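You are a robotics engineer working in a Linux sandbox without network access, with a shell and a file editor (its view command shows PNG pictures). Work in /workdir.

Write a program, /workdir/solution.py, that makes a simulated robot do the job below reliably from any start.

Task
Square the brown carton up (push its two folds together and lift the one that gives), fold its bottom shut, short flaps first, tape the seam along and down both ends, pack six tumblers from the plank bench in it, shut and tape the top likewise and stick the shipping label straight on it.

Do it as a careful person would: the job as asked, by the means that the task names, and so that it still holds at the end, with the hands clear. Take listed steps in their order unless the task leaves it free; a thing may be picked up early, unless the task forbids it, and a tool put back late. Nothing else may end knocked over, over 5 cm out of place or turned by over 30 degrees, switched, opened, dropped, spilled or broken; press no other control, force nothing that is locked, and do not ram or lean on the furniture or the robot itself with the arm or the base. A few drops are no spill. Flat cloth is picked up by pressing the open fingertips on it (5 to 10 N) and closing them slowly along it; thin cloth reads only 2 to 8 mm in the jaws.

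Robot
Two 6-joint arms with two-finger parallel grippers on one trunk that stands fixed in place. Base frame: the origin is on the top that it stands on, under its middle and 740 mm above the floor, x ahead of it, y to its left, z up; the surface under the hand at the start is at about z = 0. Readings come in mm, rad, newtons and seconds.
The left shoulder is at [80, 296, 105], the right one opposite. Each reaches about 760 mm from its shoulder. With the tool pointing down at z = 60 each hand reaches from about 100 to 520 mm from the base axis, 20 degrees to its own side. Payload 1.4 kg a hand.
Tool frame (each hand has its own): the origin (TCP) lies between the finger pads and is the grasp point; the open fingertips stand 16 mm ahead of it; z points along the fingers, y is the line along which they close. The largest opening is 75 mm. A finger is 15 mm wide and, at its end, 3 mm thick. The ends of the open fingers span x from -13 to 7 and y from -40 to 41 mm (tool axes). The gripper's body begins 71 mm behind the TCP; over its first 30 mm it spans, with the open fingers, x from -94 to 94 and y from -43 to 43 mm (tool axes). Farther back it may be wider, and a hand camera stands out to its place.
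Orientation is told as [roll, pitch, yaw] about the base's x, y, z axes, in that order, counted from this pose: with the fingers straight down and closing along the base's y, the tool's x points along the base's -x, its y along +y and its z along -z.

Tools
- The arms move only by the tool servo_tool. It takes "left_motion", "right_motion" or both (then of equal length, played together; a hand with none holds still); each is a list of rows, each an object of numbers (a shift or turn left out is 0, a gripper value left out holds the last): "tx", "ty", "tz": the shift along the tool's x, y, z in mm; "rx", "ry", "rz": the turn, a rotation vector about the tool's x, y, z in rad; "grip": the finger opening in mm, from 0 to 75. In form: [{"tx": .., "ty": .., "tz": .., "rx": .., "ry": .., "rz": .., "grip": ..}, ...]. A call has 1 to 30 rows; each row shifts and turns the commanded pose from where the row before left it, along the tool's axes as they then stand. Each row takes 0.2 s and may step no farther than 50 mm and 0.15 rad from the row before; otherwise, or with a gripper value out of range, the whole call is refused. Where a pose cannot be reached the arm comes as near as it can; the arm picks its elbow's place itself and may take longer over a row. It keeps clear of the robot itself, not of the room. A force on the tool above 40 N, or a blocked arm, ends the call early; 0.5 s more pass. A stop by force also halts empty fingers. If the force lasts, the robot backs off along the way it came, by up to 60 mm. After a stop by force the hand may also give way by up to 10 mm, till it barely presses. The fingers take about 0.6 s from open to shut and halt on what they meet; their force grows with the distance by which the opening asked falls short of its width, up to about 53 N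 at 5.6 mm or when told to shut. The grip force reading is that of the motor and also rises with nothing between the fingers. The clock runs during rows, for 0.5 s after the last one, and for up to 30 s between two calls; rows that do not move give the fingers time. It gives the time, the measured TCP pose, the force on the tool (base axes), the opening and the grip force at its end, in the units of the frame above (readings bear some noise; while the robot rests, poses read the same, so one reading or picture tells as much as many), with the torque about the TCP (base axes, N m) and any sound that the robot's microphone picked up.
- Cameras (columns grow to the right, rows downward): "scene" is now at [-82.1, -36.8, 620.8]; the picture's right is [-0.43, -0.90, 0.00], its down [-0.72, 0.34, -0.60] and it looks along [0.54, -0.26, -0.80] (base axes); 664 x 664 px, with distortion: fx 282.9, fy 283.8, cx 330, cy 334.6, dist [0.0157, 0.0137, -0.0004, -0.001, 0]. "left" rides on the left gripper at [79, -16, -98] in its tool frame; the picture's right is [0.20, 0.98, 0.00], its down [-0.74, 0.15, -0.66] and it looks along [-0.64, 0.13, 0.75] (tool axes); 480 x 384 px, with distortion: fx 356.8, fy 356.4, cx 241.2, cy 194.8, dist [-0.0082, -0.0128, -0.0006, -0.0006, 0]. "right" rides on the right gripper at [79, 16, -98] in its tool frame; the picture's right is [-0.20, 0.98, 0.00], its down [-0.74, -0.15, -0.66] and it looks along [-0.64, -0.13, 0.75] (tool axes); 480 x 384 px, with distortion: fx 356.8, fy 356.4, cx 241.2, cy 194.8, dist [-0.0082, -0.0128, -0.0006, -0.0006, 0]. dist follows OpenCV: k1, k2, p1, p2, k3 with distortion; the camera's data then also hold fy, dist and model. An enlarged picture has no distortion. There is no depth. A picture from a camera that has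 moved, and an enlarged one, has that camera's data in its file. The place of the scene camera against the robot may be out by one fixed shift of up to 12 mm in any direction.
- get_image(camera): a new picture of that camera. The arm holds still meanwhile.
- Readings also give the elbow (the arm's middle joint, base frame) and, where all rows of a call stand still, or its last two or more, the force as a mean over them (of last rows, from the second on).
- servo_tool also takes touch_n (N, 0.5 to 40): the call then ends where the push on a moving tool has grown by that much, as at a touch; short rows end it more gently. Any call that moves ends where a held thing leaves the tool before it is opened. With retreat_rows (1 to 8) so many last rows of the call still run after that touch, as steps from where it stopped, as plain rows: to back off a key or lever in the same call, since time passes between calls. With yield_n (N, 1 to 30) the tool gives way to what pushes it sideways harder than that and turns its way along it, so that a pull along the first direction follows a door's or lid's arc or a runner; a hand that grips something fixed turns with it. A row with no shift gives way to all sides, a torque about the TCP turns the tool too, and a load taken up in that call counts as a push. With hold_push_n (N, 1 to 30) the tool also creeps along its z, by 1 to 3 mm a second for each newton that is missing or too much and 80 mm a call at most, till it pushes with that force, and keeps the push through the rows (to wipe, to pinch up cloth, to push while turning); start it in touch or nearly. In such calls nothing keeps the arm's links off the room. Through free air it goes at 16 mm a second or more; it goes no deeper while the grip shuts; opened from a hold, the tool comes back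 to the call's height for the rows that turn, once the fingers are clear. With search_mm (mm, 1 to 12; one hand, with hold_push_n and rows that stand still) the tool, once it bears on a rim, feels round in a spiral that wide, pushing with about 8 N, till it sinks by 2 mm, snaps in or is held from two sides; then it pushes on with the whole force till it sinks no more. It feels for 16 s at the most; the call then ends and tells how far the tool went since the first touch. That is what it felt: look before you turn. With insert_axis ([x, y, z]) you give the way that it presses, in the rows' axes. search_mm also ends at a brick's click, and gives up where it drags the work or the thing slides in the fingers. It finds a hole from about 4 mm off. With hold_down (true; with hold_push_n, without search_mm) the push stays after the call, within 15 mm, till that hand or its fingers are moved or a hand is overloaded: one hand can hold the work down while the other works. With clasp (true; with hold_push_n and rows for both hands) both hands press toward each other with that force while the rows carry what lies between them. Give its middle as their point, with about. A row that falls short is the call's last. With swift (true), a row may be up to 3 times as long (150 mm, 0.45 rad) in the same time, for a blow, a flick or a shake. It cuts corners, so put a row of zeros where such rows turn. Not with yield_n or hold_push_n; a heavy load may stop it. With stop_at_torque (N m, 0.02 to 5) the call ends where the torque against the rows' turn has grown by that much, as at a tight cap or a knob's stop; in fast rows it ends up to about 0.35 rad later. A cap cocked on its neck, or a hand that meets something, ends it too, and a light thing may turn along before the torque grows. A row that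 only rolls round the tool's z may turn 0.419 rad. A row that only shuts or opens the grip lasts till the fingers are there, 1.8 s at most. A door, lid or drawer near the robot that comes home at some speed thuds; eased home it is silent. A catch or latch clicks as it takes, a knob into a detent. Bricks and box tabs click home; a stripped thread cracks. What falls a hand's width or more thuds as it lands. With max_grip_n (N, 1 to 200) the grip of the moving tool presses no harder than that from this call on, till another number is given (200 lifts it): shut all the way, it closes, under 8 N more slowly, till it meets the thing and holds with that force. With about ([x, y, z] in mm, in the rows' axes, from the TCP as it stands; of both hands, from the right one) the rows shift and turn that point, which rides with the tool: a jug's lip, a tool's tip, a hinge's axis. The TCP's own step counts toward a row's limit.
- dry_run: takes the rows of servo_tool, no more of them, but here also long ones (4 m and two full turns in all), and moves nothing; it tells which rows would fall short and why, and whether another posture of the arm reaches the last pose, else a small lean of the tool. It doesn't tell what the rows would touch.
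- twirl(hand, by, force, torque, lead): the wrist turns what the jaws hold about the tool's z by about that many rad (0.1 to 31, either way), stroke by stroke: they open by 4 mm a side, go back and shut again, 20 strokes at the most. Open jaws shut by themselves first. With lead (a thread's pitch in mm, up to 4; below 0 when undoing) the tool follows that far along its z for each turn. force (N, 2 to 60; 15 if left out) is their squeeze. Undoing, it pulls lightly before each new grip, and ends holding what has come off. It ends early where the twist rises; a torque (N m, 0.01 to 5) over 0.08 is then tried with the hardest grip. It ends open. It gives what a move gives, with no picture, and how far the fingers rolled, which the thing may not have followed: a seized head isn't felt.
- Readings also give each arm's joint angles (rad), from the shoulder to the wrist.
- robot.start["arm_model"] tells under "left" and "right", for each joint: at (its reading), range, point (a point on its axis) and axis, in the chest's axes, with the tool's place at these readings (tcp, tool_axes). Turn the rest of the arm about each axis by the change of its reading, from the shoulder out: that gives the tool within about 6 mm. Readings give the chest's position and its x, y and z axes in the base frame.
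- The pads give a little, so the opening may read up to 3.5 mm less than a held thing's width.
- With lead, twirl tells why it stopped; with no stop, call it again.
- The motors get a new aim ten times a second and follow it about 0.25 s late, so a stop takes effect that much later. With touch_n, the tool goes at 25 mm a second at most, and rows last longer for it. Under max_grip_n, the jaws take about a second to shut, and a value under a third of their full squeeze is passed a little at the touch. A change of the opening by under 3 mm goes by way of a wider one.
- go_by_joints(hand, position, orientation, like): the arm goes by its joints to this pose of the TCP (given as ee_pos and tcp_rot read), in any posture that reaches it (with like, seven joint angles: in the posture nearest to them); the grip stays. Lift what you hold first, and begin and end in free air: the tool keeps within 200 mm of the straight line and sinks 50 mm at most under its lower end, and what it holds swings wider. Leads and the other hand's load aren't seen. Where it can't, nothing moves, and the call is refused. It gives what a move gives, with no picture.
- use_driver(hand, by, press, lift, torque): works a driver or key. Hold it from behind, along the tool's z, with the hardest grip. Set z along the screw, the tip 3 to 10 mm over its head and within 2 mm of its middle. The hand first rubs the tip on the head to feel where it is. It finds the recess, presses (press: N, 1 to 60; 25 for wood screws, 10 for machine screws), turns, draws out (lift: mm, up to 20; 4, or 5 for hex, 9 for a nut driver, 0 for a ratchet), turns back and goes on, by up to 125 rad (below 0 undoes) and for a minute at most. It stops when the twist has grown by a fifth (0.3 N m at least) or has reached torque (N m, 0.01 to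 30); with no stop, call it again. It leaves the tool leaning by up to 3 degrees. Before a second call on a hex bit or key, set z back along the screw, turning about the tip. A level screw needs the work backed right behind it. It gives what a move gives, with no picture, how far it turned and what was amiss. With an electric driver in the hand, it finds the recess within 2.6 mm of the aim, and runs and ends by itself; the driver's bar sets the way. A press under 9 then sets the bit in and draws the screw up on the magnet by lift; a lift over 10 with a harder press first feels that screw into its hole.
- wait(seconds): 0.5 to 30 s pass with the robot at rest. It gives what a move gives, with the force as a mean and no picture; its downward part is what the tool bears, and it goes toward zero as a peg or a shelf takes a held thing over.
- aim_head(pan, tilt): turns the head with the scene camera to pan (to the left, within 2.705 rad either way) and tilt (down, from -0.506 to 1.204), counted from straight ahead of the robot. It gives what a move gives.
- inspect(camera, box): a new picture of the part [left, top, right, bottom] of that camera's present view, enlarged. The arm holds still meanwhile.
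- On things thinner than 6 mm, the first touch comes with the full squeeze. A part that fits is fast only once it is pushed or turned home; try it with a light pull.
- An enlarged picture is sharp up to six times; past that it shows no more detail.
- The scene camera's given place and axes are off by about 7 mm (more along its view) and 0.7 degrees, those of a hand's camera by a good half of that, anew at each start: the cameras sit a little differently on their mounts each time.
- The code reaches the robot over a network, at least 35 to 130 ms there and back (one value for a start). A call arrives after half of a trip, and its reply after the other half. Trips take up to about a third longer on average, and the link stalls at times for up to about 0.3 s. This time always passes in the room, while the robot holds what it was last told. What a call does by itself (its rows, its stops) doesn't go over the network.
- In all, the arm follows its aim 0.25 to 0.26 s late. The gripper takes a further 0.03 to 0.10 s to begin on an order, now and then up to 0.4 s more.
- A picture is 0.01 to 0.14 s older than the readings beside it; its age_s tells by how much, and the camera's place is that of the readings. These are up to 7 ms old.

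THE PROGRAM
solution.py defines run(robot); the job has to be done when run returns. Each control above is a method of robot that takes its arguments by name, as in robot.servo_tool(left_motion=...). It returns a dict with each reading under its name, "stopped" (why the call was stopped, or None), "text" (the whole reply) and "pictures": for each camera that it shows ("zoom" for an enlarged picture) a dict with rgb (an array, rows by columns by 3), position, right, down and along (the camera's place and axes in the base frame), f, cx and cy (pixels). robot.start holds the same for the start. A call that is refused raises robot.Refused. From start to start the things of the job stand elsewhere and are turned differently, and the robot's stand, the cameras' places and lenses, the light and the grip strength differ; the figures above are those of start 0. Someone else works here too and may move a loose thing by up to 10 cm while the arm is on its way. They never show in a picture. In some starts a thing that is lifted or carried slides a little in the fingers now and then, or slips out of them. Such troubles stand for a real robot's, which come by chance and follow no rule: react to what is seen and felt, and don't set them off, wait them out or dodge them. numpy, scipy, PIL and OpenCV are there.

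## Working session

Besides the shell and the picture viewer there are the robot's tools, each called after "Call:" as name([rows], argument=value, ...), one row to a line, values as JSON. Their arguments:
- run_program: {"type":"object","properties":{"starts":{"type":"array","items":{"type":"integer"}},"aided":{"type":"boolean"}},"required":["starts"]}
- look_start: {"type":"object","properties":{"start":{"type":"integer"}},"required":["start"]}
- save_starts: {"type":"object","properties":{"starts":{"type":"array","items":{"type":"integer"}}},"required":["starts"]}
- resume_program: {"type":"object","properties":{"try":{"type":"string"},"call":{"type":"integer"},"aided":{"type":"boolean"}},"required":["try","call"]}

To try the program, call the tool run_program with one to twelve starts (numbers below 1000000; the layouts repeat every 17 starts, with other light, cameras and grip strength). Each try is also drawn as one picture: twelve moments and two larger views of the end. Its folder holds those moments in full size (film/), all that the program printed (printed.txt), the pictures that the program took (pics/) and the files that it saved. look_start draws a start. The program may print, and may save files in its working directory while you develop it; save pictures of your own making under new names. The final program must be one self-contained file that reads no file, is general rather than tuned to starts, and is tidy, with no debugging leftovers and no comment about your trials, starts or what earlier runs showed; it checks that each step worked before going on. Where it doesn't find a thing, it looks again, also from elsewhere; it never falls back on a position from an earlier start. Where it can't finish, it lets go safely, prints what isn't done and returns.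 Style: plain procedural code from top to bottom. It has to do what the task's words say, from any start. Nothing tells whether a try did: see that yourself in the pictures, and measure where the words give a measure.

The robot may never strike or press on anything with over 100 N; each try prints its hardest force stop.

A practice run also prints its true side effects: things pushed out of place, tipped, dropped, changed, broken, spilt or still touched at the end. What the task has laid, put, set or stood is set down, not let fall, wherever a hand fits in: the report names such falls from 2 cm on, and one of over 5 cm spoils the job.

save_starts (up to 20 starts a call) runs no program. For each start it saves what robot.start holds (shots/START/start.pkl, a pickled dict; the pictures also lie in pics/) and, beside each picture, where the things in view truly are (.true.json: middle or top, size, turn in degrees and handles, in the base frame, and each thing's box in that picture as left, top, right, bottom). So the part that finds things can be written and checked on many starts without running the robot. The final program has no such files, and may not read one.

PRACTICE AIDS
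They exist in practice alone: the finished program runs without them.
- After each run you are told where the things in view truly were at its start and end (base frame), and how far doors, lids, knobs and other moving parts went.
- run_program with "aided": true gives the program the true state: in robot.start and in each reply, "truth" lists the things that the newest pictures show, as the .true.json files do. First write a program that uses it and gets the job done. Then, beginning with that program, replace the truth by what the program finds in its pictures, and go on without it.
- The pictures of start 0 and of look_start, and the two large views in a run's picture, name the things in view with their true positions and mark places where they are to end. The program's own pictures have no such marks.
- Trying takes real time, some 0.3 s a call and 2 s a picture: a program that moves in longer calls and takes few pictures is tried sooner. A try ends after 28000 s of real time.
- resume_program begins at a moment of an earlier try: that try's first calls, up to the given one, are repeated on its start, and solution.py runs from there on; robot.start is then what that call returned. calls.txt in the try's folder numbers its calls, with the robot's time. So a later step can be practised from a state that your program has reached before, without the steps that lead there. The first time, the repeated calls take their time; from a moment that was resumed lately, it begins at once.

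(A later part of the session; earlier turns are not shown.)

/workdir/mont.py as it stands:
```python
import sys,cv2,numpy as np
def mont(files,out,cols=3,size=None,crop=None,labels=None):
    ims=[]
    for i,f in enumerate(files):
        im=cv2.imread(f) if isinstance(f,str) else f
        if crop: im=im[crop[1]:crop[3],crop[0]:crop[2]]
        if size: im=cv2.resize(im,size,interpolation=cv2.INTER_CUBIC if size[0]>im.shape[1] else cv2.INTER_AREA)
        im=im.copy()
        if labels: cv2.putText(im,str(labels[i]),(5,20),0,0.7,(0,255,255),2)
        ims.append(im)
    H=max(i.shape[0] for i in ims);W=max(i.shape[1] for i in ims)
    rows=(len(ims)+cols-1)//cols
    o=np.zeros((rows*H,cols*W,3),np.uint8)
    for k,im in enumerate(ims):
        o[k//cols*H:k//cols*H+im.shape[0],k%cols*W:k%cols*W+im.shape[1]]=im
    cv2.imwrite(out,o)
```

Call:
run_program(starts=[207,208,209,210,211,212,213,214,215,216,217,218])

```text
start 207: the program ran to its end; ended at 1137 s after 624 calls; force stops 0; side effects: none; picture: runs/110_start207/film.png
truly, at the start (base frame, mm): brown carton middle [272.0, -392.0, 2.0], turned -45.0 degrees; tumbler middle [346.0, -245.0, 29.0], turned 52.0 degrees; tumbler middle [414.0, -317.0, 29.0], turned -146.0 degrees; tumbler middle [168.0, -18.0, 29.0], turned -45.0 degrees; tumbler middle [226.0, -190.0, 29.0], turned -45.0 degrees; tumbler middle [111.0, -76.0, 29.0], turned -45.0 degrees; tumbler middle [283.0, -133.0, 29.0], turned -45.0 degrees; shipping label middle [398.0, -196.0, 75.0], turned -45.0 degrees; brown carton front top flap middle [330.0, -335.0, 2.0], turned to 0.0 degrees (shut 90.0, open 0.0); brown carton left top flap middle [306.0, -316.0, 8.0], turned to 0.0 degrees (shut 90.0,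 open 0.0); label feeder middle [421.0, -173.0, 38.0], turned -45.0 degrees; brown carton back top flap middle [429.0, -434.0, 11.0], turned to 0.0 degrees (shut 90.0, open 0.0); brown carton left wall middle [251.0, -371.0, 8.0], turned to 2.0 degrees (shut 90.0, open 0.0); brown carton back wall middle [371.0, -491.0, 11.0], turned to 178.0 degrees (shut 90.0, open 0.0); brown carton left bottom flap middle [196.0, -426.0, 8.0], turned to 0.0 degrees (shut 90.0, open 0.0); brown carton front bottom flap middle [215.0, -450.0, 2.0], turned to 0.0 degrees (shut 90.0, open 0.0)
truly, at the end (base frame, mm): brown carton middle [176.0, 34.0, 47.0], turned 9.0 degrees; tumbler middle [194.0, -76.0, 33.0], turned 62.0 degrees; tumbler middle [185.0, -4.0, 33.0], turned 0.0 degrees; shipping label middle [196.0, -63.0, 95.0], turned -82.0 degrees; brown carton back top flap middle [199.0, -72.0, 93.0], turned to 90.1 degrees (shut 90.0, open 0.0)
truly, parts that move: brown carton front top flap turns from 90 (shut) to 0 (open) degrees: 0 at the start, 0 to 90.3 on the way, 90.2 at the end; brown carton left top flap turns from 90 (shut) to 0 (open) degrees: 0 at the start, -1.4 to 113.2 on the way, 89.8 at the end; brown carton back top flap turns from 90 (shut) to 0 (open) degrees: 0 at the start, -0.1 to 90.3 on the way, 90.1 at the end; brown carton left wall turns from 90 (shut) to 0 (open) degrees: 2 at the start, 2 to 135 on the way, 87.6 at the end; brown carton back wall turns from 90 (shut) to 0 (open) degrees: 178 at the start, 45 to 178 on the way, 92.4 at the end; brown carton left bottom flap turns from 90 (shut) to 0 (open) degrees: 0 at the start, 0 to 153.4 on the way, 89.7 at the end; brown carton front bottom flap turns from 90 (shut) to 0 (open) degrees: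 0 at the start, -0.6 to 90.4 on the way, 90 at the end; brown carton right top flap turns from 90 (shut) to 0 (open) degrees: -0 at the start, -0 to 112.5 on the way, 89.8 at the end
While packing the tumblers: a tumbler is not where it was
The carton is packed, taped and labelled.

start 208: the program ran to its end; ended at 1158 s after 633 calls; force stops 0; side effects: none; picture: runs/110_start208/film.png
truly, at the start (base frame, mm): brown carton middle [343.0, -463.0, 2.0], turned -45.0 degrees; tumbler middle [239.0, -89.0, 29.0], turned -45.0 degrees; tumbler middle [400.0, -301.0, 29.0], turned 38.0 degrees; tumbler middle [239.0, -204.0, 29.0], turned -45.0 degrees; tumbler middle [354.0, -204.0, 29.0], turned -45.0 degrees; tumbler middle [296.0, -146.0, 29.0], turned -45.0 degrees; tumbler middle [182.0, -146.0, 29.0], turned -45.0 degrees; shipping label middle [469.0, -267.0, 75.0], turned -45.0 degrees; label feeder middle [492.0, -243.0, 38.0], turned -45.0 degrees; brown carton left top flap middle [376.0, -387.0, 8.0], turned to 0.0 degrees (shut 90.0, open 0.0); brown carton front top flap middle [400.0, -406.0, 2.0], turned to 0.0 degrees (shut 90.0, open 0.0); brown carton left wall middle [322.0, -442.0, 8.0], turned to 2.0 degrees (shut 90.0, open 0.0); brown carton back top flap middle [499.0, -505.0, 11.0], turned to 0.0 degrees (shut 90.0, open 0.0); brown carton left bottom flap middle [267.0, -497.0, 8.0], turned to 0.0 degrees (shut 90.0, open 0.0); brown carton front bottom flap middle [285.0, -521.0, 2.0], turned to 0.0 degrees (shut 90.0, open 0.0); brown carton back wall middle [442.0, -562.0, 11.0], turned to 178.0 degrees (shut 90.0, open 0.0)
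truly, at the end (base frame, mm): brown carton middle [174.0, 37.0, 47.0], turned 11.0 degrees; tumbler middle [194.0, -69.0, 33.0], turned 18.0 degrees; tumbler middle [181.0, -1.0, 33.0], turned 48.0 degrees; shipping label middle [187.0, -6.0, 95.0], turned 101.0 degrees; brown carton back top flap middle [202.0, -67.0, 93.0], turned to 89.9 degrees (shut 90.0, open 0.0)
truly, parts that move: brown carton left top flap turns from 90 (shut) to 0 (open) degrees: 0 at the start, -1.5 to 110.2 on the way, 89.9 at the end; brown carton front top flap turns from 90 (shut) to 0 (open) degrees: 0 at the start, 0 to 90.3 on the way, 90.2 at the end; brown carton left wall turns from 90 (shut) to 0 (open) degrees: 2 at the start, 2 to 135 on the way, 87.3 at the end; brown carton back top flap turns from 90 (shut) to 0 (open) degrees: 0 at the start, 0 to 90.3 on the way, 89.9 at the end; brown carton left bottom flap turns from 90 (shut) to 0 (open) degrees: 0 at the start, 0 to 152.6 on the way, 89.7 at the end; brown carton front bottom flap turns from 90 (shut) to 0 (open) degrees: 0 at the start, -1.5 to 90.3 on the way, 90 at the end; brown carton back wall turns from 90 (shut) to 0 (open) degrees: 178 at the start, 45 to 178 on the way, 92.7 at the end; brown carton back bottom flap turns from 90 (shut) to 0 (open) degrees: 0 at the start, -1.5 to 90.3 on the way, 90 at the end
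The carton is packed, taped and labelled.

start 209: the program ran to its end; ended at 1161 s after 644 calls; force stops 0; side effects: none; picture: runs/110_start209/film.png
truly, at the start (base frame, mm): tumbler middle [296.0, -261.0, 29.0], turned -45.0 degrees; tumbler middle [182.0, -146.0, 29.0], turned -45.0 degrees; tumbler middle [354.0, -204.0, 29.0], turned -45.0 degrees; tumbler middle [239.0, -89.0, 29.0], turned -45.0 degrees; tumbler middle [239.0, -204.0, 29.0], turned -45.0 degrees; tumbler middle [515.0, -372.0, 29.0], turned 117.0 degrees; shipping label middle [469.0, -267.0, 75.0], turned -45.0 degrees; label feeder middle [492.0, -243.0, 38.0], turned -45.0 degrees; brown carton left top flap middle [376.0, -387.0, 8.0], turned to 0.0 degrees (shut 90.0, open 0.0); brown carton front top flap middle [400.0, -406.0, 2.0], turned to 0.0 degrees (shut 90.0, open 0.0); brown carton left wall middle [322.0, -442.0, 8.0], turned to 2.0 degrees (shut 90.0, open 0.0); brown carton back top flap middle [499.0, -505.0, 11.0], turned to 0.0 degrees (shut 90.0, open 0.0); brown carton left bottom flap middle [267.0, -497.0, 8.0], turned to 0.0 degrees (shut 90.0, open 0.0); brown carton front bottom flap middle [285.0, -521.0, 2.0], turned to 0.0 degrees (shut 90.0, open 0.0); brown carton back wall middle [442.0, -562.0, 11.0], turned to 178.0 degrees (shut 90.0, open 0.0); brown carton back bottom flap middle [384.0, -620.0, 11.0], turned to 0.0 degrees (shut 90.0, open 0.0)
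truly, at the end (base frame, mm): brown carton middle [176.0, 39.0, 47.0], turned 11.0 degrees; tumbler middle [183.0, 4.0, 33.0], turned 55.0 degrees; shipping label middle [187.0, -7.0, 95.0], turned 101.0 degrees; brown carton back top flap middle [202.0, -66.0, 93.0], turned to 89.9 degrees (shut 90.0, open 0.0)
truly, parts that move: brown carton left top flap turns from 90 (shut) to 0 (open) degrees: 0 at the start, -1.6 to 112.3 on the way, 89.9 at the end; brown carton front top flap turns from 90 (shut) to 0 (open) degrees: 0 at the start, 0 to 90.3 on the way, 90.2 at the end; brown carton left wall turns from 90 (shut) to 0 (open) degrees: 2 at the start, 2 to 135 on the way, 87.5 at the end; brown carton back top flap turns from 90 (shut) to 0 (open) degrees: 0 at the start, 0 to 90.3 on the way, 89.9 at the end; brown carton left bottom flap turns from 90 (shut) to 0 (open) degrees: 0 at the start, 0 to 152.2 on the way, 89.7 at the end; brown carton front bottom flap turns from 90 (shut) to 0 (open) degrees: 0 at the start, 0 to 90.4 on the way, 90 at the end; brown carton back wall turns from 90 (shut) to 0 (open) degrees: 178 at the start, 45 to 178 on the way, 92.5 at the end; brown carton back bottom flap turns from 90 (shut) to 0 (open) degrees: 0 at the start, -6.5 to 90.4 on the way, 90 at the end
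While packing the tumblers: a tumbler is not where it was
The carton is packed, taped and labelled.

start 210: the program ran to its end; ended at 1527 s after 886 calls; force stops 0; side effects: none; picture: runs/110_start210/film.png
truly, at the start (base frame, mm): tumbler middle [261.0, -50.0, 29.0], turned -55.0 degrees; tumbler middle [19.0, -126.0, 29.0], turned -20.0 degrees; tumbler middle [266.0, -179.0, 29.0], turned -23.0 degrees; tumbler middle [318.0, 9.0, 29.0], turned -47.0 degrees; tumbler middle [354.0, -227.0, 29.0], turned 131.0 degrees; tumbler middle [183.0, -140.0, 29.0], turned -26.0 degrees; shipping label middle [364.0, -103.0, 75.0], turned -65.0 degrees; brown carton back top flap middle [403.0, -379.0, 11.0], turned to 0.0 degrees (shut 90.0, open 0.0); brown carton front top flap middle [273.0, -328.0, 2.0], turned to 0.0 degrees (shut 90.0, open 0.0); brown carton left top flap middle [244.0, -320.0, 8.0], turned to 0.0 degrees (shut 90.0, open 0.0); brown carton back wall middle [374.0, -454.0, 11.0], turned to 178.0 degrees (shut 90.0, open 0.0); label feeder middle [394.0, -89.0, 38.0], turned -65.0 degrees; brown carton left wall middle [215.0, -392.0, 8.0], turned to 2.0 degrees (shut 90.0, open 0.0); brown carton back bottom flap middle [344.0, -530.0, 11.0], turned to 0.0 degrees (shut 90.0, open 0.0); brown carton front bottom flap middle [214.0, -479.0, 2.0], turned to 0.0 degrees (shut 90.0, open 0.0); brown carton left bottom flap middle [187.0, -465.0, 8.0], turned to 0.0 degrees (shut 90.0, open 0.0)
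truly, at the end (base frame, mm): brown carton middle [178.0, 34.0, 47.0], turned 8.0 degrees; tumbler middle [195.0, -74.0, 33.0], turned 147.0 degrees; shipping label middle [191.0, -58.0, 95.0], turned -80.0 degrees; brown carton back top flap middle [199.0, -72.0, 93.0], turned to 90.1 degrees (shut 90.0, open 0.0)
truly, parts that move: brown carton back top flap turns from 90 (shut) to 0 (open) degrees: 0 at the start, 0 to 90.3 on the way, 90.1 at the end; brown carton front top flap turns from 90 (shut) to 0 (open) degrees: 0 at the start, 0 to 90.3 on the way, 90.2 at the end; brown carton left top flap turns from 90 (shut) to 0 (open) degrees: 0 at the start, -1.9 to 112.1 on the way, 89.8 at the end; brown carton back wall turns from 90 (shut) to 0 (open) degrees: 178 at the start, 45 to 178 on the way, 92.8 at the end; brown carton left wall turns from 90 (shut) to 0 (open) degrees: 2 at the start, 2 to 135 on the way, 87.2 at the end; brown carton back bottom flap turns from 90 (shut) to 0 (open) degrees: 0 at the start, -0.3 to 90.3 on the way, 90 at the end; brown carton front bottom flap turns from 90 (shut) to 0 (open) degrees: 0 at the start, 0 to 90.3 on the way, 90 at the end; brown carton left bottom flap turns from 90 (shut) to 0 (open) degrees: 0 at the start, 0 to 152.2 on the way, 89.7 at the end
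While making room: a tumbler is not where it was
While making room: a move ended early: stopped in row 18 (left hand): the held thing left the tool; the commanded pose is now the measured one
While making room: a move ended early: stopped in row 8 (left hand): the held thing left the tool; the commanded pose is now the measured one
While making room: a move ended early: stopped in row 4 (left hand): the held thing left the tool; the commanded pose is now the measured one
While packing the tumblers: a move ended early: stopped in row 5 (right hand): the held thing left the tool; the commanded pose is now the measured one
The carton is packed, taped and labelled.

start 211: the program ran to its end; ended at 1216 s after 640 calls; force stops 0; side effects: none; picture: runs/110_start211/film.png
truly, at the start (base frame, mm): brown carton middle [365.0, -514.0, 2.0], turned -52.0 degrees; tumbler middle [494.0, -409.0, 29.0], turned -95.0 degrees; brown carton inside top [334.0, -538.0, 74.0], turned -52.0 degrees; tumbler middle [310.0, -160.0, 29.0], turned -45.0 degrees; tumbler middle [367.0, -217.0, 29.0], turned -45.0 degrees; tumbler middle [310.0, -274.0, 29.0], turned -45.0 degrees; tumbler middle [424.0, -274.0, 29.0], turned -45.0 degrees; tumbler middle [252.0, -217.0, 29.0], turned -45.0 degrees; shipping label middle [540.0, -337.0, 75.0], turned -45.0 degrees; brown carton left bottom flap middle [285.0, -538.0, 8.0], turned to 0.0 degrees (shut 90.0, open 0.0); brown carton front bottom flap middle [301.0, -564.0, 2.0], turned to 0.0 degrees (shut 90.0, open 0.0); brown carton back bottom flap middle [387.0, -674.0, 11.0], turned to 0.0 degrees (shut 90.0, open 0.0); brown carton left wall middle [346.0, -490.0, 8.0], turned to 2.0 degrees (shut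 90.0, open 0.0); brown carton right bottom flap middle [409.0, -695.0, 4.0], turned to -0.0 degrees (shut 90.0, open 0.0); brown carton back wall middle [451.0, -624.0, 11.0], turned to 178.0 degrees (shut 90.0, open 0.0); brown carton left top flap middle [407.0, -442.0, 8.0], turned to 0.0 degrees (shut 90.0, open 0.0)
truly, at the end (base frame, mm): brown carton middle [170.0, 34.0, 47.0], turned 9.0 degrees; tumbler middle [191.0, -74.0, 33.0], turned 18.0 degrees; tumbler middle [176.0, -4.0, 33.0], turned -50.0 degrees; shipping label middle [180.0, -13.0, 95.0], turned 99.0 degrees; brown carton back top flap middle [194.0, -71.0, 93.0], turned to 90.0 degrees (shut 90.0, open 0.0)
truly, parts that move: brown carton left bottom flap turns from 90 (shut) to 0 (open) degrees: 0 at the start, 0 to 152.7 on the way, 89.7 at the end; brown carton front bottom flap turns from 90 (shut) to 0 (open) degrees: 0 at the start, 0 to 90.3 on the way, 90 at the end; brown carton back bottom flap turns from 90 (shut) to 0 (open) degrees: 0 at the start, -0.2 to 90.3 on the way, 90 at the end; brown carton left wall turns from 90 (shut) to 0 (open) degrees: 2 at the start, 2 to 135 on the way, 87.3 at the end; brown carton right bottom flap turns from 90 (shut) to 0 (open) degrees: -0 at the start, -0 to 152.4 on the way, 89.7 at the end; brown carton back wall turns from 90 (shut) to 0 (open) degrees: 178 at the start, 45 to 178 on the way, 92.7 at the end; brown carton left top flap turns from 90 (shut) to 0 (open) degrees: 0 at the start, -1.5 to 112.6 on the way, 89.9 at the end; brown carton front top flap turns from 90 (shut) to 0 (open) degrees: 0 at the start, 0 to 90.3 on the way, 90.2 at the end
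While taping the top: a move ended early: stopped in row 1 (right hand): the held thing left the tool; the commanded pose is now the measured one
The carton is packed, taped and labelled.

start 212: the program ran to its end; ended at 1172 s after 613 calls; force stops 0; side effects: none; picture: runs/110_start212/film.png
truly, at the start (base frame, mm): tumbler middle [239.0, -89.0, 29.0], turned -45.0 degrees; tumbler middle [296.0, -146.0, 29.0], turned -45.0 degrees; tumbler middle [239.0, -204.0, 29.0], turned -45.0 degrees; tumbler middle [182.0, -146.0, 29.0], turned -45.0 degrees; tumbler middle [354.0, -204.0, 29.0], turned -45.0 degrees; tumbler middle [296.0, -261.0, 29.0], turned -45.0 degrees; shipping label middle [469.0, -267.0, 75.0], turned -45.0 degrees; label feeder middle [492.0, -243.0, 38.0], turned -45.0 degrees; brown carton left top flap middle [396.0, -393.0, 8.0], turned to 0.0 degrees (shut 90.0, open 0.0); brown carton front top flap middle [416.0, -415.0, 2.0], turned to 0.0 degrees (shut 90.0, open 0.0); brown carton left wall middle [333.0, -438.0, 8.0], turned to 2.0 degrees (shut 90.0, open 0.0); brown carton left bottom flap middle [270.0, -484.0, 8.0], turned to 0.0 degrees (shut 90.0, open 0.0); brown carton front bottom flap middle [285.0, -510.0, 2.0], turned to 0.0 degrees (shut 90.0, open 0.0); brown carton back top flap middle [498.0, -528.0, 11.0], turned to 0.0 degrees (shut 90.0, open 0.0); brown carton back wall middle [433.0, -576.0, 11.0], turned to 178.0 degrees (shut 90.0, open 0.0); brown carton back bottom flap middle [367.0, -624.0, 11.0], turned to 0.0 degrees (shut 90.0, open 0.0)
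truly, at the end (base frame, mm): brown carton middle [174.0, 33.0, 47.0], turned 11.0 degrees; tumbler middle [183.0, -3.0, 33.0], turned -118.0 degrees; shipping label middle [185.0, -13.0, 95.0], turned 100.0 degrees; brown carton back top flap middle [200.0, -72.0, 93.0], turned to 89.7 degrees (shut 90.0, open 0.0)
truly, parts that move: brown carton left top flap turns from 90 (shut) to 0 (open) degrees: 0 at the start, -1.4 to 112.1 on the way, 89.7 at the end; brown carton front top flap turns from 90 (shut) to 0 (open) degrees: 0 at the start, 0 to 90.3 on the way, 90 at the end; brown carton left wall turns from 90 (shut) to 0 (open) degrees: 2 at the start, 2 to 135 on the way, 87.7 at the end; brown carton left bottom flap turns from 90 (shut) to 0 (open) degrees: 0 at the start, 0 to 152.8 on the way, 89.7 at the end; brown carton front bottom flap turns from 90 (shut) to 0 (open) degrees: 0 at the start, 0 to 90.4 on the way, 90 at the end; brown carton back top flap turns from 90 (shut) to 0 (open) degrees: 0 at the start, 0 to 90.3 on the way, 89.7 at the end; brown carton back wall turns from 90 (shut) to 0 (open) degrees: 178 at the start, 45 to 178 on the way, 92.3 at the end; brown carton back bottom flap turns from 90 (shut) to 0 (open) degrees: 0 at the start, -1.2 to 90.3 on the way, 90 at the end
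The carton is packed, taped and labelled.

start 213: the program ran to its end; ended at 640 s after 474 calls; force stops 0; side effects: tape gun on the floor; picture: runs/110_start213/film.png
truly, at the start (base frame, mm): tumbler middle [189.0, 83.0, 29.0], turned -100.0 degrees; brown carton inside top [94.0, -78.0, 74.0], turned -91.0 degrees; tumbler middle [343.0, -130.0, 29.0], turned -110.0 degrees; tumbler middle [199.0, 161.0, 29.0], turned -60.0 degrees; tumbler middle [369.0, 267.0, 29.0], turned -89.0 degrees; tumbler middle [278.0, 168.0, 29.0], turned -63.0 degrees; tumbler middle [208.0, 301.0, 29.0], turned -79.0 degrees; shipping label middle [312.0, 22.0, 75.0], turned -81.0 degrees; carton leaflet middle [588.0, -196.0, 133.0], turned -88.0 degrees; brown carton back top flap middle [213.0, -220.0, 11.0], turned to 0.0 degrees (shut 90.0, open 0.0); red tape gun middle [194.0, -430.0, 29.0], turned 0.0 degrees; label feeder middle [344.0, 26.0, 38.0], turned -81.0 degrees; brown carton back wall middle [132.0, -219.0, 11.0], turned to 178.0 degrees (shut 90.0, open 0.0); brown carton front top flap middle [215.0, -80.0, 2.0], turned to 0.0 degrees (shut 90.0, open 0.0); brown carton left top flap middle [212.0, -50.0, 8.0], turned to 0.0 degrees (shut 90.0, open 0.0); brown carton back bottom flap middle [51.0, -218.0, 11.0], turned to 0.0 degrees (shut 90.0, open 0.0)
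truly, at the end (base frame, mm): brown carton middle [174.0, 28.0, 117.0], turned -168.0 degrees; tumbler middle [360.0, 324.0, 29.0], turned -78.0 degrees; brown carton inside top [189.0, -42.0, 156.0], turned -168.0 degrees; tumbler middle [361.0, -200.0, 29.0], turned -123.0 degrees; tumbler middle [277.0, 402.0, 29.0], turned -9.0 degrees; tumbler middle [197.0, 444.0, 29.0], turned -70.0 degrees; tumbler middle [397.0, -280.0, 29.0], turned -131.0 degrees; tumbler middle [421.0, -382.0, 29.0], turned 176.0 degrees; shipping label middle [409.0, 93.0, 75.0], turned -82.0 degrees; brown carton back bottom flap middle [191.0, -86.0, 184.0], turned to 52.7 degrees (shut 90.0, open 0.0); brown carton back wall middle [197.0, -114.0, 117.0], turned to 92.8 degrees (shut 90.0, open 0.0); brown carton left bottom flap middle [250.0, -28.0, 158.0], turned to 89.8 degrees (shut 90.0, open 0.0); brown carton front bottom flap middle [180.0, 0.0, 184.0], turned to 52.7 degrees (shut 90.0, open 0.0); brown carton right bottom flap middle [121.0, -58.0, 158.0], turned to 90.3 degrees (shut 90.0, open 0.0)
truly, parts that move: brown carton back top flap turns from 90 (shut) to 0 (open) degrees: 0 at the start, 0 to 0 on the way, 0 at the end; brown carton back wall turns from 90 (shut) to 0 (open) degrees: 178 at the start, 45 to 178 on the way, 92.8 at the end; brown carton front top flap turns from 90 (shut) to 0 (open) degrees: 0 at the start, 0 to 0.1 on the way, 0.1 at the end; brown carton left top flap turns from 90 (shut) to 0 (open) degrees: 0 at the start, 0 to 0 on the way, 0 at the end; brown carton back bottom flap turns from 90 (shut) to 0 (open) degrees: 0 at the start, 0 to 90.3 on the way, 52.7 at the end; brown carton left wall turns from 90 (shut) to 0 (open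) degrees: 2 at the start, 2 to 135 on the way, 87.2 at the end; brown carton left bottom flap turns from 90 (shut) to 0 (open) degrees: 0 at the start, 0 to 152.2 on the way, 89.8 at the end; brown carton front bottom flap turns from 90 (shut) to 0 (open) degrees: 0 at the start, 0 to 90.3 on the way, 52.7 at the end
While taping the bottom: a move ended early: stopped in row 8 (right hand): the held thing left the tool; the commanded pose is now the measured one
While taping the bottom: tape gun not found
While taping the bottom: tape gun not found
While taping the bottom: tape gun not found
While taping the bottom: tape gun not found
While taping the bottom: tape gun not found
While taping the bottom: tape gun not found
While taping the bottom: tape gun not found
While taping the bottom: tape gun not found
Not done: taping the bottom, turning the carton upright, packing the tumblers, folding the short top flaps, folding the long top flaps, taping the top, putting the tape gun back, sticking the label on, putting the label feeder back.

start 214: the program ran to its end; ended at 1192 s after 633 calls; force stops 0; side effects: none; picture: runs/110_start214/film.png
truly, at the start (base frame, mm): tumbler middle [333.0, 63.0, 29.0], turned -112.0 degrees; brown carton inside top [109.0, -148.0, 74.0], turned -82.0 degrees; tumbler middle [193.0, 18.0, 29.0], turned -90.0 degrees; tumbler middle [302.0, -44.0, 29.0], turned -83.0 degrees; tumbler middle [275.0, 144.0, 29.0], turned -120.0 degrees; tumbler middle [163.0, 197.0, 29.0], turned -97.0 degrees; tumbler middle [152.0, 91.0, 29.0], turned -106.0 degrees; shipping label middle [297.0, -167.0, 75.0], turned -84.0 degrees; label feeder middle [330.0, -163.0, 38.0], turned -84.0 degrees; brown carton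 back top flap middle [248.0, -269.0, 11.0], turned to 0.0 degrees (shut 90.0, open 0.0); carton leaflet middle [616.0, -335.0, 133.0], turned -90.0 degrees; brown carton back wall middle [168.0, -280.0, 11.0], turned to 178.0 degrees (shut 90.0, open 0.0); brown carton front top flap middle [228.0, -130.0, 2.0], turned to 0.0 degrees (shut 90.0, open 0.0); red tape gun middle [219.0, -500.0, 29.0], turned -8.0 degrees; brown carton left top flap middle [220.0, -101.0, 8.0], turned to 0.0 degrees (shut 90.0, open 0.0); brown carton back bottom flap middle [87.0, -292.0, 11.0], turned to 0.0 degrees (shut 90.0, open 0.0)
truly, at the end (base frame, mm): brown carton middle [179.0, 32.0, 47.0], turned 9.0 degrees; tumbler middle [193.0, -76.0, 33.0], turned -99.0 degrees; shipping label middle [196.0, -62.0, 95.0], turned -79.0 degrees; brown carton back top flap middle [201.0, -74.0, 93.0], turned to 90.1 degrees (shut 90.0, open 0.0); brown carton right top flap middle [258.0, -29.0, 89.0], turned to 89.9 degrees (shut 90.0, open 0.0)
truly, parts that move: brown carton back top flap turns from 90 (shut) to 0 (open) degrees: 0 at the start, 0 to 90.3 on the way, 90.1 at the end; brown carton back wall turns from 90 (shut) to 0 (open) degrees: 178 at the start, 45 to 178 on the way, 92.1 at the end; brown carton front top flap turns from 90 (shut) to 0 (open) degrees: 0 at the start, 0 to 90.3 on the way, 90.2 at the end; brown carton left top flap turns from 90 (shut) to 0 (open) degrees: 0 at the start, -1.7 to 113.3 on the way, 89.9 at the end; brown carton back bottom flap turns from 90 (shut) to 0 (open) degrees: 0 at the start, -0.3 to 90.3 on the way, 90 at the end; brown carton left wall turns from 90 (shut) to 0 (open) degrees: 2 at the start, 2 to 135 on the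 way, 87.9 at the end; brown carton left bottom flap turns from 90 (shut) to 0 (open) degrees: 0 at the start, 0 to 152.5 on the way, 89.7 at the end; brown carton front bottom flap turns from 90 (shut) to 0 (open) degrees: 0 at the start, 0 to 90.4 on the way, 90 at the end
While folding the short bottom flaps: a short bottom flap has not stayed down
The carton is packed, taped and labelled.

start 215: the program ran to its end; ended at 1152 s after 607 calls; force stops 0; side effects: none; picture: runs/110_start215/film.png
truly, at the start (base frame, mm): brown carton middle [309.0, -436.0, 2.0], turned -57.0 degrees; tumbler middle [239.0, -89.0, 29.0], turned -45.0 degrees; tumbler middle [296.0, -146.0, 29.0], turned -45.0 degrees; tumbler middle [182.0, -146.0, 29.0], turned -45.0 degrees; tumbler middle [296.0, -261.0, 29.0], turned -45.0 degrees; tumbler middle [239.0, -204.0, 29.0], turned -45.0 degrees; tumbler middle [354.0, -204.0, 29.0], turned -45.0 degrees; shipping label middle [469.0, -267.0, 75.0], turned -45.0 degrees; brown carton left top flap middle [357.0, -368.0, 8.0], turned to 0.0 degrees (shut 90.0, open 0.0); label feeder middle [492.0, -243.0, 38.0], turned -45.0 degrees; brown carton front top flap middle [377.0, -391.0, 2.0], turned to 0.0 degrees (shut 90.0, open 0.0); brown carton left wall middle [292.0, -411.0, 8.0], turned to 2.0 degrees (shut 90.0, open 0.0); brown carton back top flap middle [454.0, -508.0, 11.0], turned to 0.0 degrees (shut 90.0, open 0.0); brown carton left bottom flap middle [228.0, -454.0, 8.0], turned to 0.0 degrees (shut 90.0, open 0.0); brown carton front bottom flap middle [241.0, -481.0, 2.0], turned to 0.0 degrees (shut 90.0, open 0.0); brown carton back bottom flap middle [318.0, -598.0, 11.0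], turned to 0.0 degrees (shut 90.0, open 0.0)
truly, at the end (base frame, mm): brown carton middle [174.0, 30.0, 47.0], turned 10.0 degrees; tumbler middle [181.0, -5.0, 33.0], turned -117.0 degrees; shipping label middle [181.0, -16.0, 95.0], turned 100.0 degrees; brown carton back top flap middle [200.0, -75.0, 93.0], turned to 90.0 degrees (shut 90.0, open 0.0); brown carton right top flap middle [256.0, -29.0, 89.0], turned to 89.9 degrees (shut 90.0, open 0.0)
truly, parts that move: brown carton left top flap turns from 90 (shut) to 0 (open) degrees: 0 at the start, -1 to 113.5 on the way, 89.9 at the end; brown carton front top flap turns from 90 (shut) to 0 (open) degrees: 0 at the start, 0 to 90.3 on the way, 90.2 at the end; brown carton left wall turns from 90 (shut) to 0 (open) degrees: 2 at the start, 2 to 135 on the way, 87.3 at the end; brown carton back top flap turns from 90 (shut) to 0 (open) degrees: 0 at the start, 0 to 90.3 on the way, 90 at the end; brown carton left bottom flap turns from 90 (shut) to 0 (open) degrees: 0 at the start, 0 to 152.9 on the way, 89.7 at the end; brown carton front bottom flap turns from 90 (shut) to 0 (open) degrees: 0 at the start, 0 to 90.4 on the way, 90 at the end; brown carton back bottom flap turns from 90 (shut) to 0 (open) degrees: 0 at the start, -0.2 to 90.3 on the way, 90 at the end; brown carton back wall turns from 90 (shut) to 0 (open) degrees: 178 at the start, 45 to 178 on the way, 92.7 at the end
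The carton is packed, taped and labelled.

start 216: the program ran to its end; ended at 1149 s after 612 calls; force stops 0; side effects: none; picture: runs/110_start216/film.png
truly, at the start (base frame, mm): brown carton middle [316.0, -478.0, 2.0], turned -26.0 degrees; tumbler middle [398.0, -177.0, 29.0], turned -14.0 degrees; brown carton inside top [299.0, -513.0, 74.0], turned -26.0 degrees; tumbler middle [376.0, -321.0, 29.0], turned -38.0 degrees; tumbler middle [297.0, -277.0, 29.0], turned -58.0 degrees; tumbler middle [450.0, -280.0, 29.0], turned -43.0 degrees; tumbler middle [309.0, -126.0, 29.0], turned -40.0 degrees; tumbler middle [236.0, -200.0, 29.0], turned -49.0 degrees; shipping label middle [552.0, -396.0, 75.0], turned -18.0 degrees; brown carton left bottom flap middle [256.0, -535.0, 8.0], turned to 0.0 degrees (shut 90.0, open 0.0); brown carton front bottom flap middle [281.0, -551.0, 2.0], turned to 0.0 degrees (shut 90.0, open 0.0); brown carton left wall middle [289.0, -465.0, 8.0], turned to 2.0 degrees (shut 90.0, open 0.0); brown carton back bottom flap middle [407.0, -611.0, 11.0], turned to 0.0 degrees (shut 90.0, open 0.0); brown carton left top flap middle [323.0, -395.0, 8.0], turned to 0.0 degrees (shut 90.0, open 0.0); brown carton back wall middle [443.0, -538.0, 11.0], turned to 178.0 degrees (shut 90.0, open 0.0); brown carton front top flap middle [351.0, -404.0, 2.0], turned to 0.0 degrees (shut 90.0, open 0.0)
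truly, at the end (base frame, mm): brown carton middle [178.0, 32.0, 47.0], turned 9.0 degrees; tumbler middle [183.0, -5.0, 33.0], turned 66.0 degrees; shipping label middle [184.0, -10.0, 95.0], turned 100.0 degrees; brown carton back top flap middle [198.0, -74.0, 93.0], turned to 89.8 degrees (shut 90.0, open 0.0)
truly, parts that move: brown carton left bottom flap turns from 90 (shut) to 0 (open) degrees: 0 at the start, 0 to 152.6 on the way, 89.7 at the end; brown carton front bottom flap turns from 90 (shut) to 0 (open) degrees: 0 at the start, -1.1 to 90.4 on the way, 90 at the end; brown carton left wall turns from 90 (shut) to 0 (open) degrees: 2 at the start, 2 to 135 on the way, 88.9 at the end; brown carton back bottom flap turns from 90 (shut) to 0 (open) degrees: 0 at the start, -1.2 to 90.4 on the way, 90 at the end; brown carton left top flap turns from 90 (shut) to 0 (open) degrees: 0 at the start, -0.9 to 113.6 on the way, 89.9 at the end; brown carton back wall turns from 90 (shut) to 0 (open) degrees: 178 at the start, 45 to 178 on the way, 91.1 at the end; brown carton front top flap turns from 90 (shut) to 0 (open) degrees: 0 at the start, 0 to 90.3 on the way, 90.3 at the end; brown carton back top flap turns from 90 (shut) to 0 (open) degrees: 0 at the start, 0 to 90.3 on the way, 89.8 at the end
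The carton is packed, taped and labelled.

start 217: the program ran to its end; ended at 1130 s after 616 calls; force stops 0; side effects: none; picture: runs/110_start217/film.png
truly, at the start (base frame, mm): brown carton middle [343.0, -463.0, 2.0], turned -45.0 degrees; tumbler middle [239.0, -89.0, 29.0], turned -45.0 degrees; tumbler middle [296.0, -261.0, 29.0], turned -45.0 degrees; tumbler middle [296.0, -146.0, 29.0], turned -45.0 degrees; tumbler middle [239.0, -204.0, 29.0], turned -45.0 degrees; tumbler middle [354.0, -204.0, 29.0], turned -45.0 degrees; tumbler middle [182.0, -146.0, 29.0], turned -45.0 degrees; shipping label middle [469.0, -267.0, 75.0], turned -45.0 degrees; label feeder middle [492.0, -243.0, 38.0], turned -45.0 degrees; brown carton left top flap middle [376.0, -387.0, 8.0], turned to 0.0 degrees (shut 90.0, open 0.0); brown carton front top flap middle [400.0, -406.0, 2.0], turned to 0.0 degrees (shut 90.0, open 0.0); brown carton left wall middle [322.0, -442.0, 8.0], turned to 2.0 degrees (shut 90.0, open 0.0); brown carton back top flap middle [499.0, -505.0, 11.0], turned to 0.0 degrees (shut 90.0, open 0.0); brown carton left bottom flap middle [267.0, -497.0, 8.0], turned to 0.0 degrees (shut 90.0, open 0.0); brown carton front bottom flap middle [285.0, -521.0, 2.0], turned to 0.0 degrees (shut 90.0, open 0.0); brown carton back bottom flap middle [384.0, -620.0, 11.0], turned to 0.0 degrees (shut 90.0, open 0.0)
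truly, at the end (base frame, mm): brown carton middle [182.0, 36.0, 47.0], turned 9.0 degrees; tumbler middle [197.0, -66.0, 33.0], turned 26.0 degrees; tumbler middle [186.0, 1.0, 33.0], turned -48.0 degrees; shipping label middle [184.0, -7.0, 95.0], turned 99.0 degrees; brown carton back top flap middle [202.0, -70.0, 93.0], turned to 89.9 degrees (shut 90.0, open 0.0)
truly, parts that move: brown carton left top flap turns from 90 (shut) to 0 (open) degrees: 0 at the start, -0.3 to 112.7 on the way, 89.9 at the end; brown carton front top flap turns from 90 (shut) to 0 (open) degrees: 0 at the start, 0 to 90.3 on the way, 90.2 at the end; brown carton left wall turns from 90 (shut) to 0 (open) degrees: 2 at the start, 2 to 135 on the way, 88.8 at the end; brown carton back top flap turns from 90 (shut) to 0 (open) degrees: 0 at the start, 0 to 90.3 on the way, 89.9 at the end; brown carton left bottom flap turns from 90 (shut) to 0 (open) degrees: 0 at the start, 0 to 153.2 on the way, 89.7 at the end; brown carton front bottom flap turns from 90 (shut) to 0 (open) degrees: 0 at the start, 0 to 90.4 on the way, 90 at the end; brown carton back bottom flap turns from 90 (shut) to 0 (open) degrees: 0 at the start, 0 to 90.4 on the way, 90 at the end; brown carton back wall turns from 90 (shut) to 0 (open) degrees: 178 at the start, 45 to 178 on the way, 91.2 at the end
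The carton is packed, taped and labelled.

start 218: the program ran to its end; ended at 1137 s after 617 calls; force stops 0; side effects: none; picture: runs/110_start218/film.png
truly, at the start (base frame, mm): brown carton middle [343.0, -463.0, 2.0], turned -45.0 degrees; tumbler middle [296.0, -146.0, 29.0], turned -45.0 degrees; tumbler middle [239.0, -89.0, 29.0], turned -45.0 degrees; tumbler middle [354.0, -204.0, 29.0], turned -45.0 degrees; tumbler middle [296.0, -261.0, 29.0], turned -45.0 degrees; tumbler middle [239.0, -204.0, 29.0], turned -45.0 degrees; tumbler middle [182.0, -146.0, 29.0], turned -45.0 degrees; shipping label middle [469.0, -267.0, 75.0], turned -45.0 degrees; label feeder middle [492.0, -243.0, 38.0], turned -45.0 degrees; brown carton left top flap middle [376.0, -387.0, 8.0], turned to 0.0 degrees (shut 90.0, open 0.0); brown carton front top flap middle [400.0, -406.0, 2.0], turned to 0.0 degrees (shut 90.0, open 0.0); brown carton left wall middle [322.0, -442.0, 8.0], turned to 2.0 degrees (shut 90.0, open 0.0); brown carton back top flap middle [499.0, -505.0, 11.0], turned to 0.0 degrees (shut 90.0, open 0.0); brown carton left bottom flap middle [267.0, -497.0, 8.0], turned to 0.0 degrees (shut 90.0, open 0.0); brown carton front bottom flap middle [285.0, -521.0, 2.0], turned to 0.0 degrees (shut 90.0, open 0.0); brown carton back wall middle [442.0, -562.0, 11.0], turned to 178.0 degrees (shut 90.0, open 0.0)
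truly, at the end (base frame, mm): brown carton middle [180.0, 33.0, 47.0], turned 8.0 degrees; tumbler middle [187.0, 1.0, 33.0], turned -170.0 degrees; tumbler middle [196.0, -77.0, 33.0], turned 69.0 degrees; shipping label middle [191.0, -63.0, 95.0], turned 98.0 degrees; brown carton back top flap middle [201.0, -73.0, 93.0], turned to 90.1 degrees (shut 90.0, open 0.0); brown carton right top flap middle [258.0, -31.0, 89.0], turned to 89.8 degrees (shut 90.0, open 0.0)
truly, parts that move: brown carton left top flap turns from 90 (shut) to 0 (open) degrees: 0 at the start, -1.7 to 108 on the way, 89.8 at the end; brown carton front top flap turns from 90 (shut) to 0 (open) degrees: 0 at the start, -0.1 to 90.3 on the way, 90.2 at the end; brown carton left wall turns from 90 (shut) to 0 (open) degrees: 2 at the start, 2 to 135 on the way, 87.2 at the end; brown carton back top flap turns from 90 (shut) to 0 (open) degrees: 0 at the start, 0 to 90.3 on the way, 90.1 at the end; brown carton left bottom flap turns from 90 (shut) to 0 (open) degrees: 0 at the start, 0 to 152.9 on the way, 89.7 at the end; brown carton front bottom flap turns from 90 (shut) to 0 (open) degrees: 0 at the start, -1.5 to 90.4 on the way, 90 at the end; brown carton back wall turns from 90 (shut) to 0 (open) degrees: 178 at the start, 45 to 178 on the way, 92.8 at the end; brown carton back bottom flap turns from 90 (shut) to 0 (open) degrees: 0 at the start, -2.7 to 90.3 on the way, 90 at the end
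The carton is packed, taped and labelled.
```

```bash
cd /workdir; cp -r src keep/src_110; cp solution.py keep/solution_110.py; cat psheet.py; ls runs/110_start211 runs/110_start211/film; ls runs/110_start211/pics | grep png | tail -60 | tr '\n' ' '; echo; grep -n "wait" runs/110_start211/calls.txt | cut -c1-100 | tail -30
```

```text
# usage: psheet.py run a,b,c cols size   (pictures of the run's pics folder)
import sys,glob,cv2
from mont import mont
d='/workdir/runs/'+sys.argv[1]; cols=int(sys.argv[3]); sz=int(sys.argv[4]); ims=[]; L=sys.argv[2].split(',')
for n in L:
    im=cv2.imread(glob.glob(f'{d}/pics/{int(n):03d}_*.png')[0]); k=sz/max(im.shape[:2]); ims.append(cv2.resize(im,None,fx=k,fy=k,interpolation=cv2.INTER_AREA if k<1 else cv2.INTER_CUBIC))
mont(ims,'/workdir/v/a.png',cols,labels=L)
runs/110_start211:
calls.txt
film
film.png
pics
printed.txt
solution.py

runs/110_start211/film:
00_0s.png
01_44s.png
02_111s.png
03_172s.png
04_267s.png
05_459s.png
06_573s.png
07_766s.png
08_917s.png
09_994s.png
10_1118s.png
11_1216s.png
350_zoom.png 353_zoom.png 357_zoom.png 359_scene.png 360_zoom.png 361_zoom.png 362_zoom.png 363_zoom.png 366_right.png 370_zoom.png 381_zoom.png 384_left.png 388_zoom.png 398_zoom.png 402_left.png 406_zoom.png 416_zoom.png 419_right.png 424_zoom.png 435_zoom.png 438_left.png 442_zoom.png 450_zoom.png 453_right.png 457_zoom.png 464_zoom.png 467_zoom.png 496_zoom.png 527_zoom.png 528_scene.png 529_zoom.png 531_right.png 542_zoom.png 543_scene.png 544_zoom.png 545_scene.png 546_zoom.png 547_scene.png 548_zoom.png 550_right.png 557_zoom.png 560_zoom.png 563_zoom.png 603_zoom.png 604_scene.png 605_zoom.png 611_scene.png 612_zoom.png 615_right.png 620_scene.png 621_zoom.png 624_right.png 629_scene.png 630_zoom.png 631_scene.png 632_zoom.png 634_zoom.png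 644_zoom.png 660_zoom.png 692_zoom.png 
166:166 277.4 s wait
188:188 332.6 s wait
205:205 371.9 s wait
434:434 832.4 s wait
446:446 854.8 s wait
475:475 909.2 s wait
592:592 1140.4 s wait
```

View /workdir/runs/110_start211/film.png

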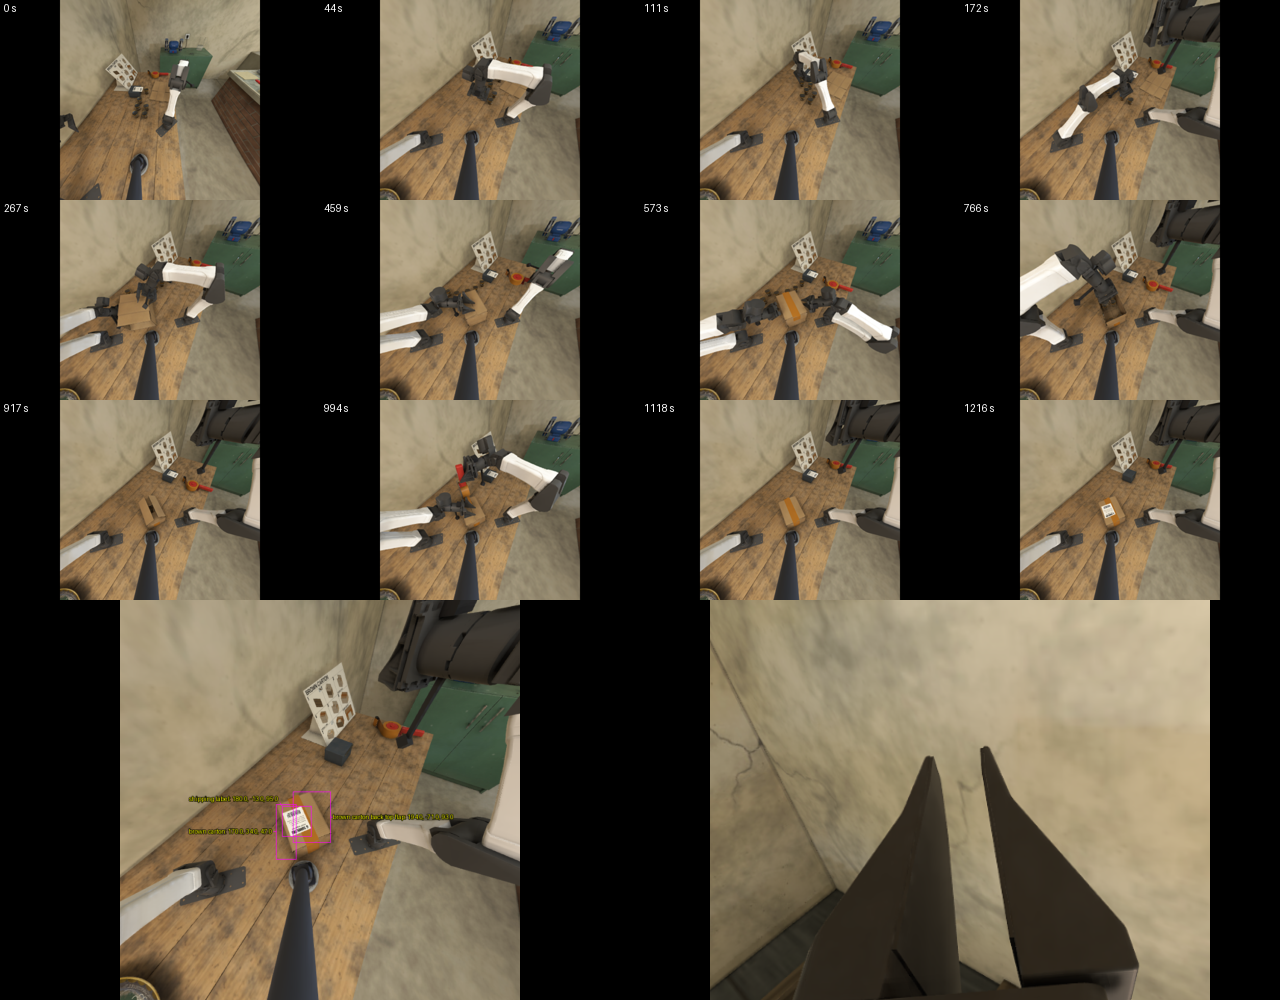

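```bash
cd /workdir; cat > check.py <<'E'
import sys,glob,cv2,os
from mont import mont
run=sys.argv[1]; packed=[];end=[];over=[];L=[]
for d in sorted(glob.glob(f'/workdir/runs/{run}_start*')):
    fs=sorted(glob.glob(d+'/pics/*.png'),key=lambda f:int(os.path.basename(f).split('_')[0]))
    kinds=[os.path.basename(f)[:-4].split('_')[1] for f in fs]
    if 'packed, taped' not in open(d+'/printed.txt').read(): continue
    # last hand picture followed by >=4 zooms and then scene,zoom,right (gun)
    s=''.join({'zoom':'z','scene':'s','left':'h','right':'h'}[k] for k in kinds)
    import re
    m=[x for x in re.finditer(r'hzzhz(z)zzz',s)] or [x for x in re.finditer(r'hz(z)zzzz',s)]
    k=m[-1].start(1)
    rs=lambda f,n: cv2.resize(cv2.imread(f),(n,n),interpolation=cv2.INTER_AREA)
    packed.append(rs(fs[k],390)); end.append(rs([f for f in fs if 'zoom' in f][-1],390)); L.append(d.split('start')[1])
    im=cv2.imread(sorted(glob.glob(d+'/film/*.png'))[-1]); h,w=im.shape[:2]; over.append(cv2.resize(im[int(.15*h):int(.8*h),int(.15*w):int(.85*w)],(390,362),interpolation=cv2.INTER_AREA))
mont(packed,'/workdir/v/packed.png',4,labels=L); mont(end,'/workdir/v/end.png',4,labels=L); mont(over,'/workdir/v/over.png',4,labels=L)
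E
python3 check.py 110
```

```text
(no output)
```

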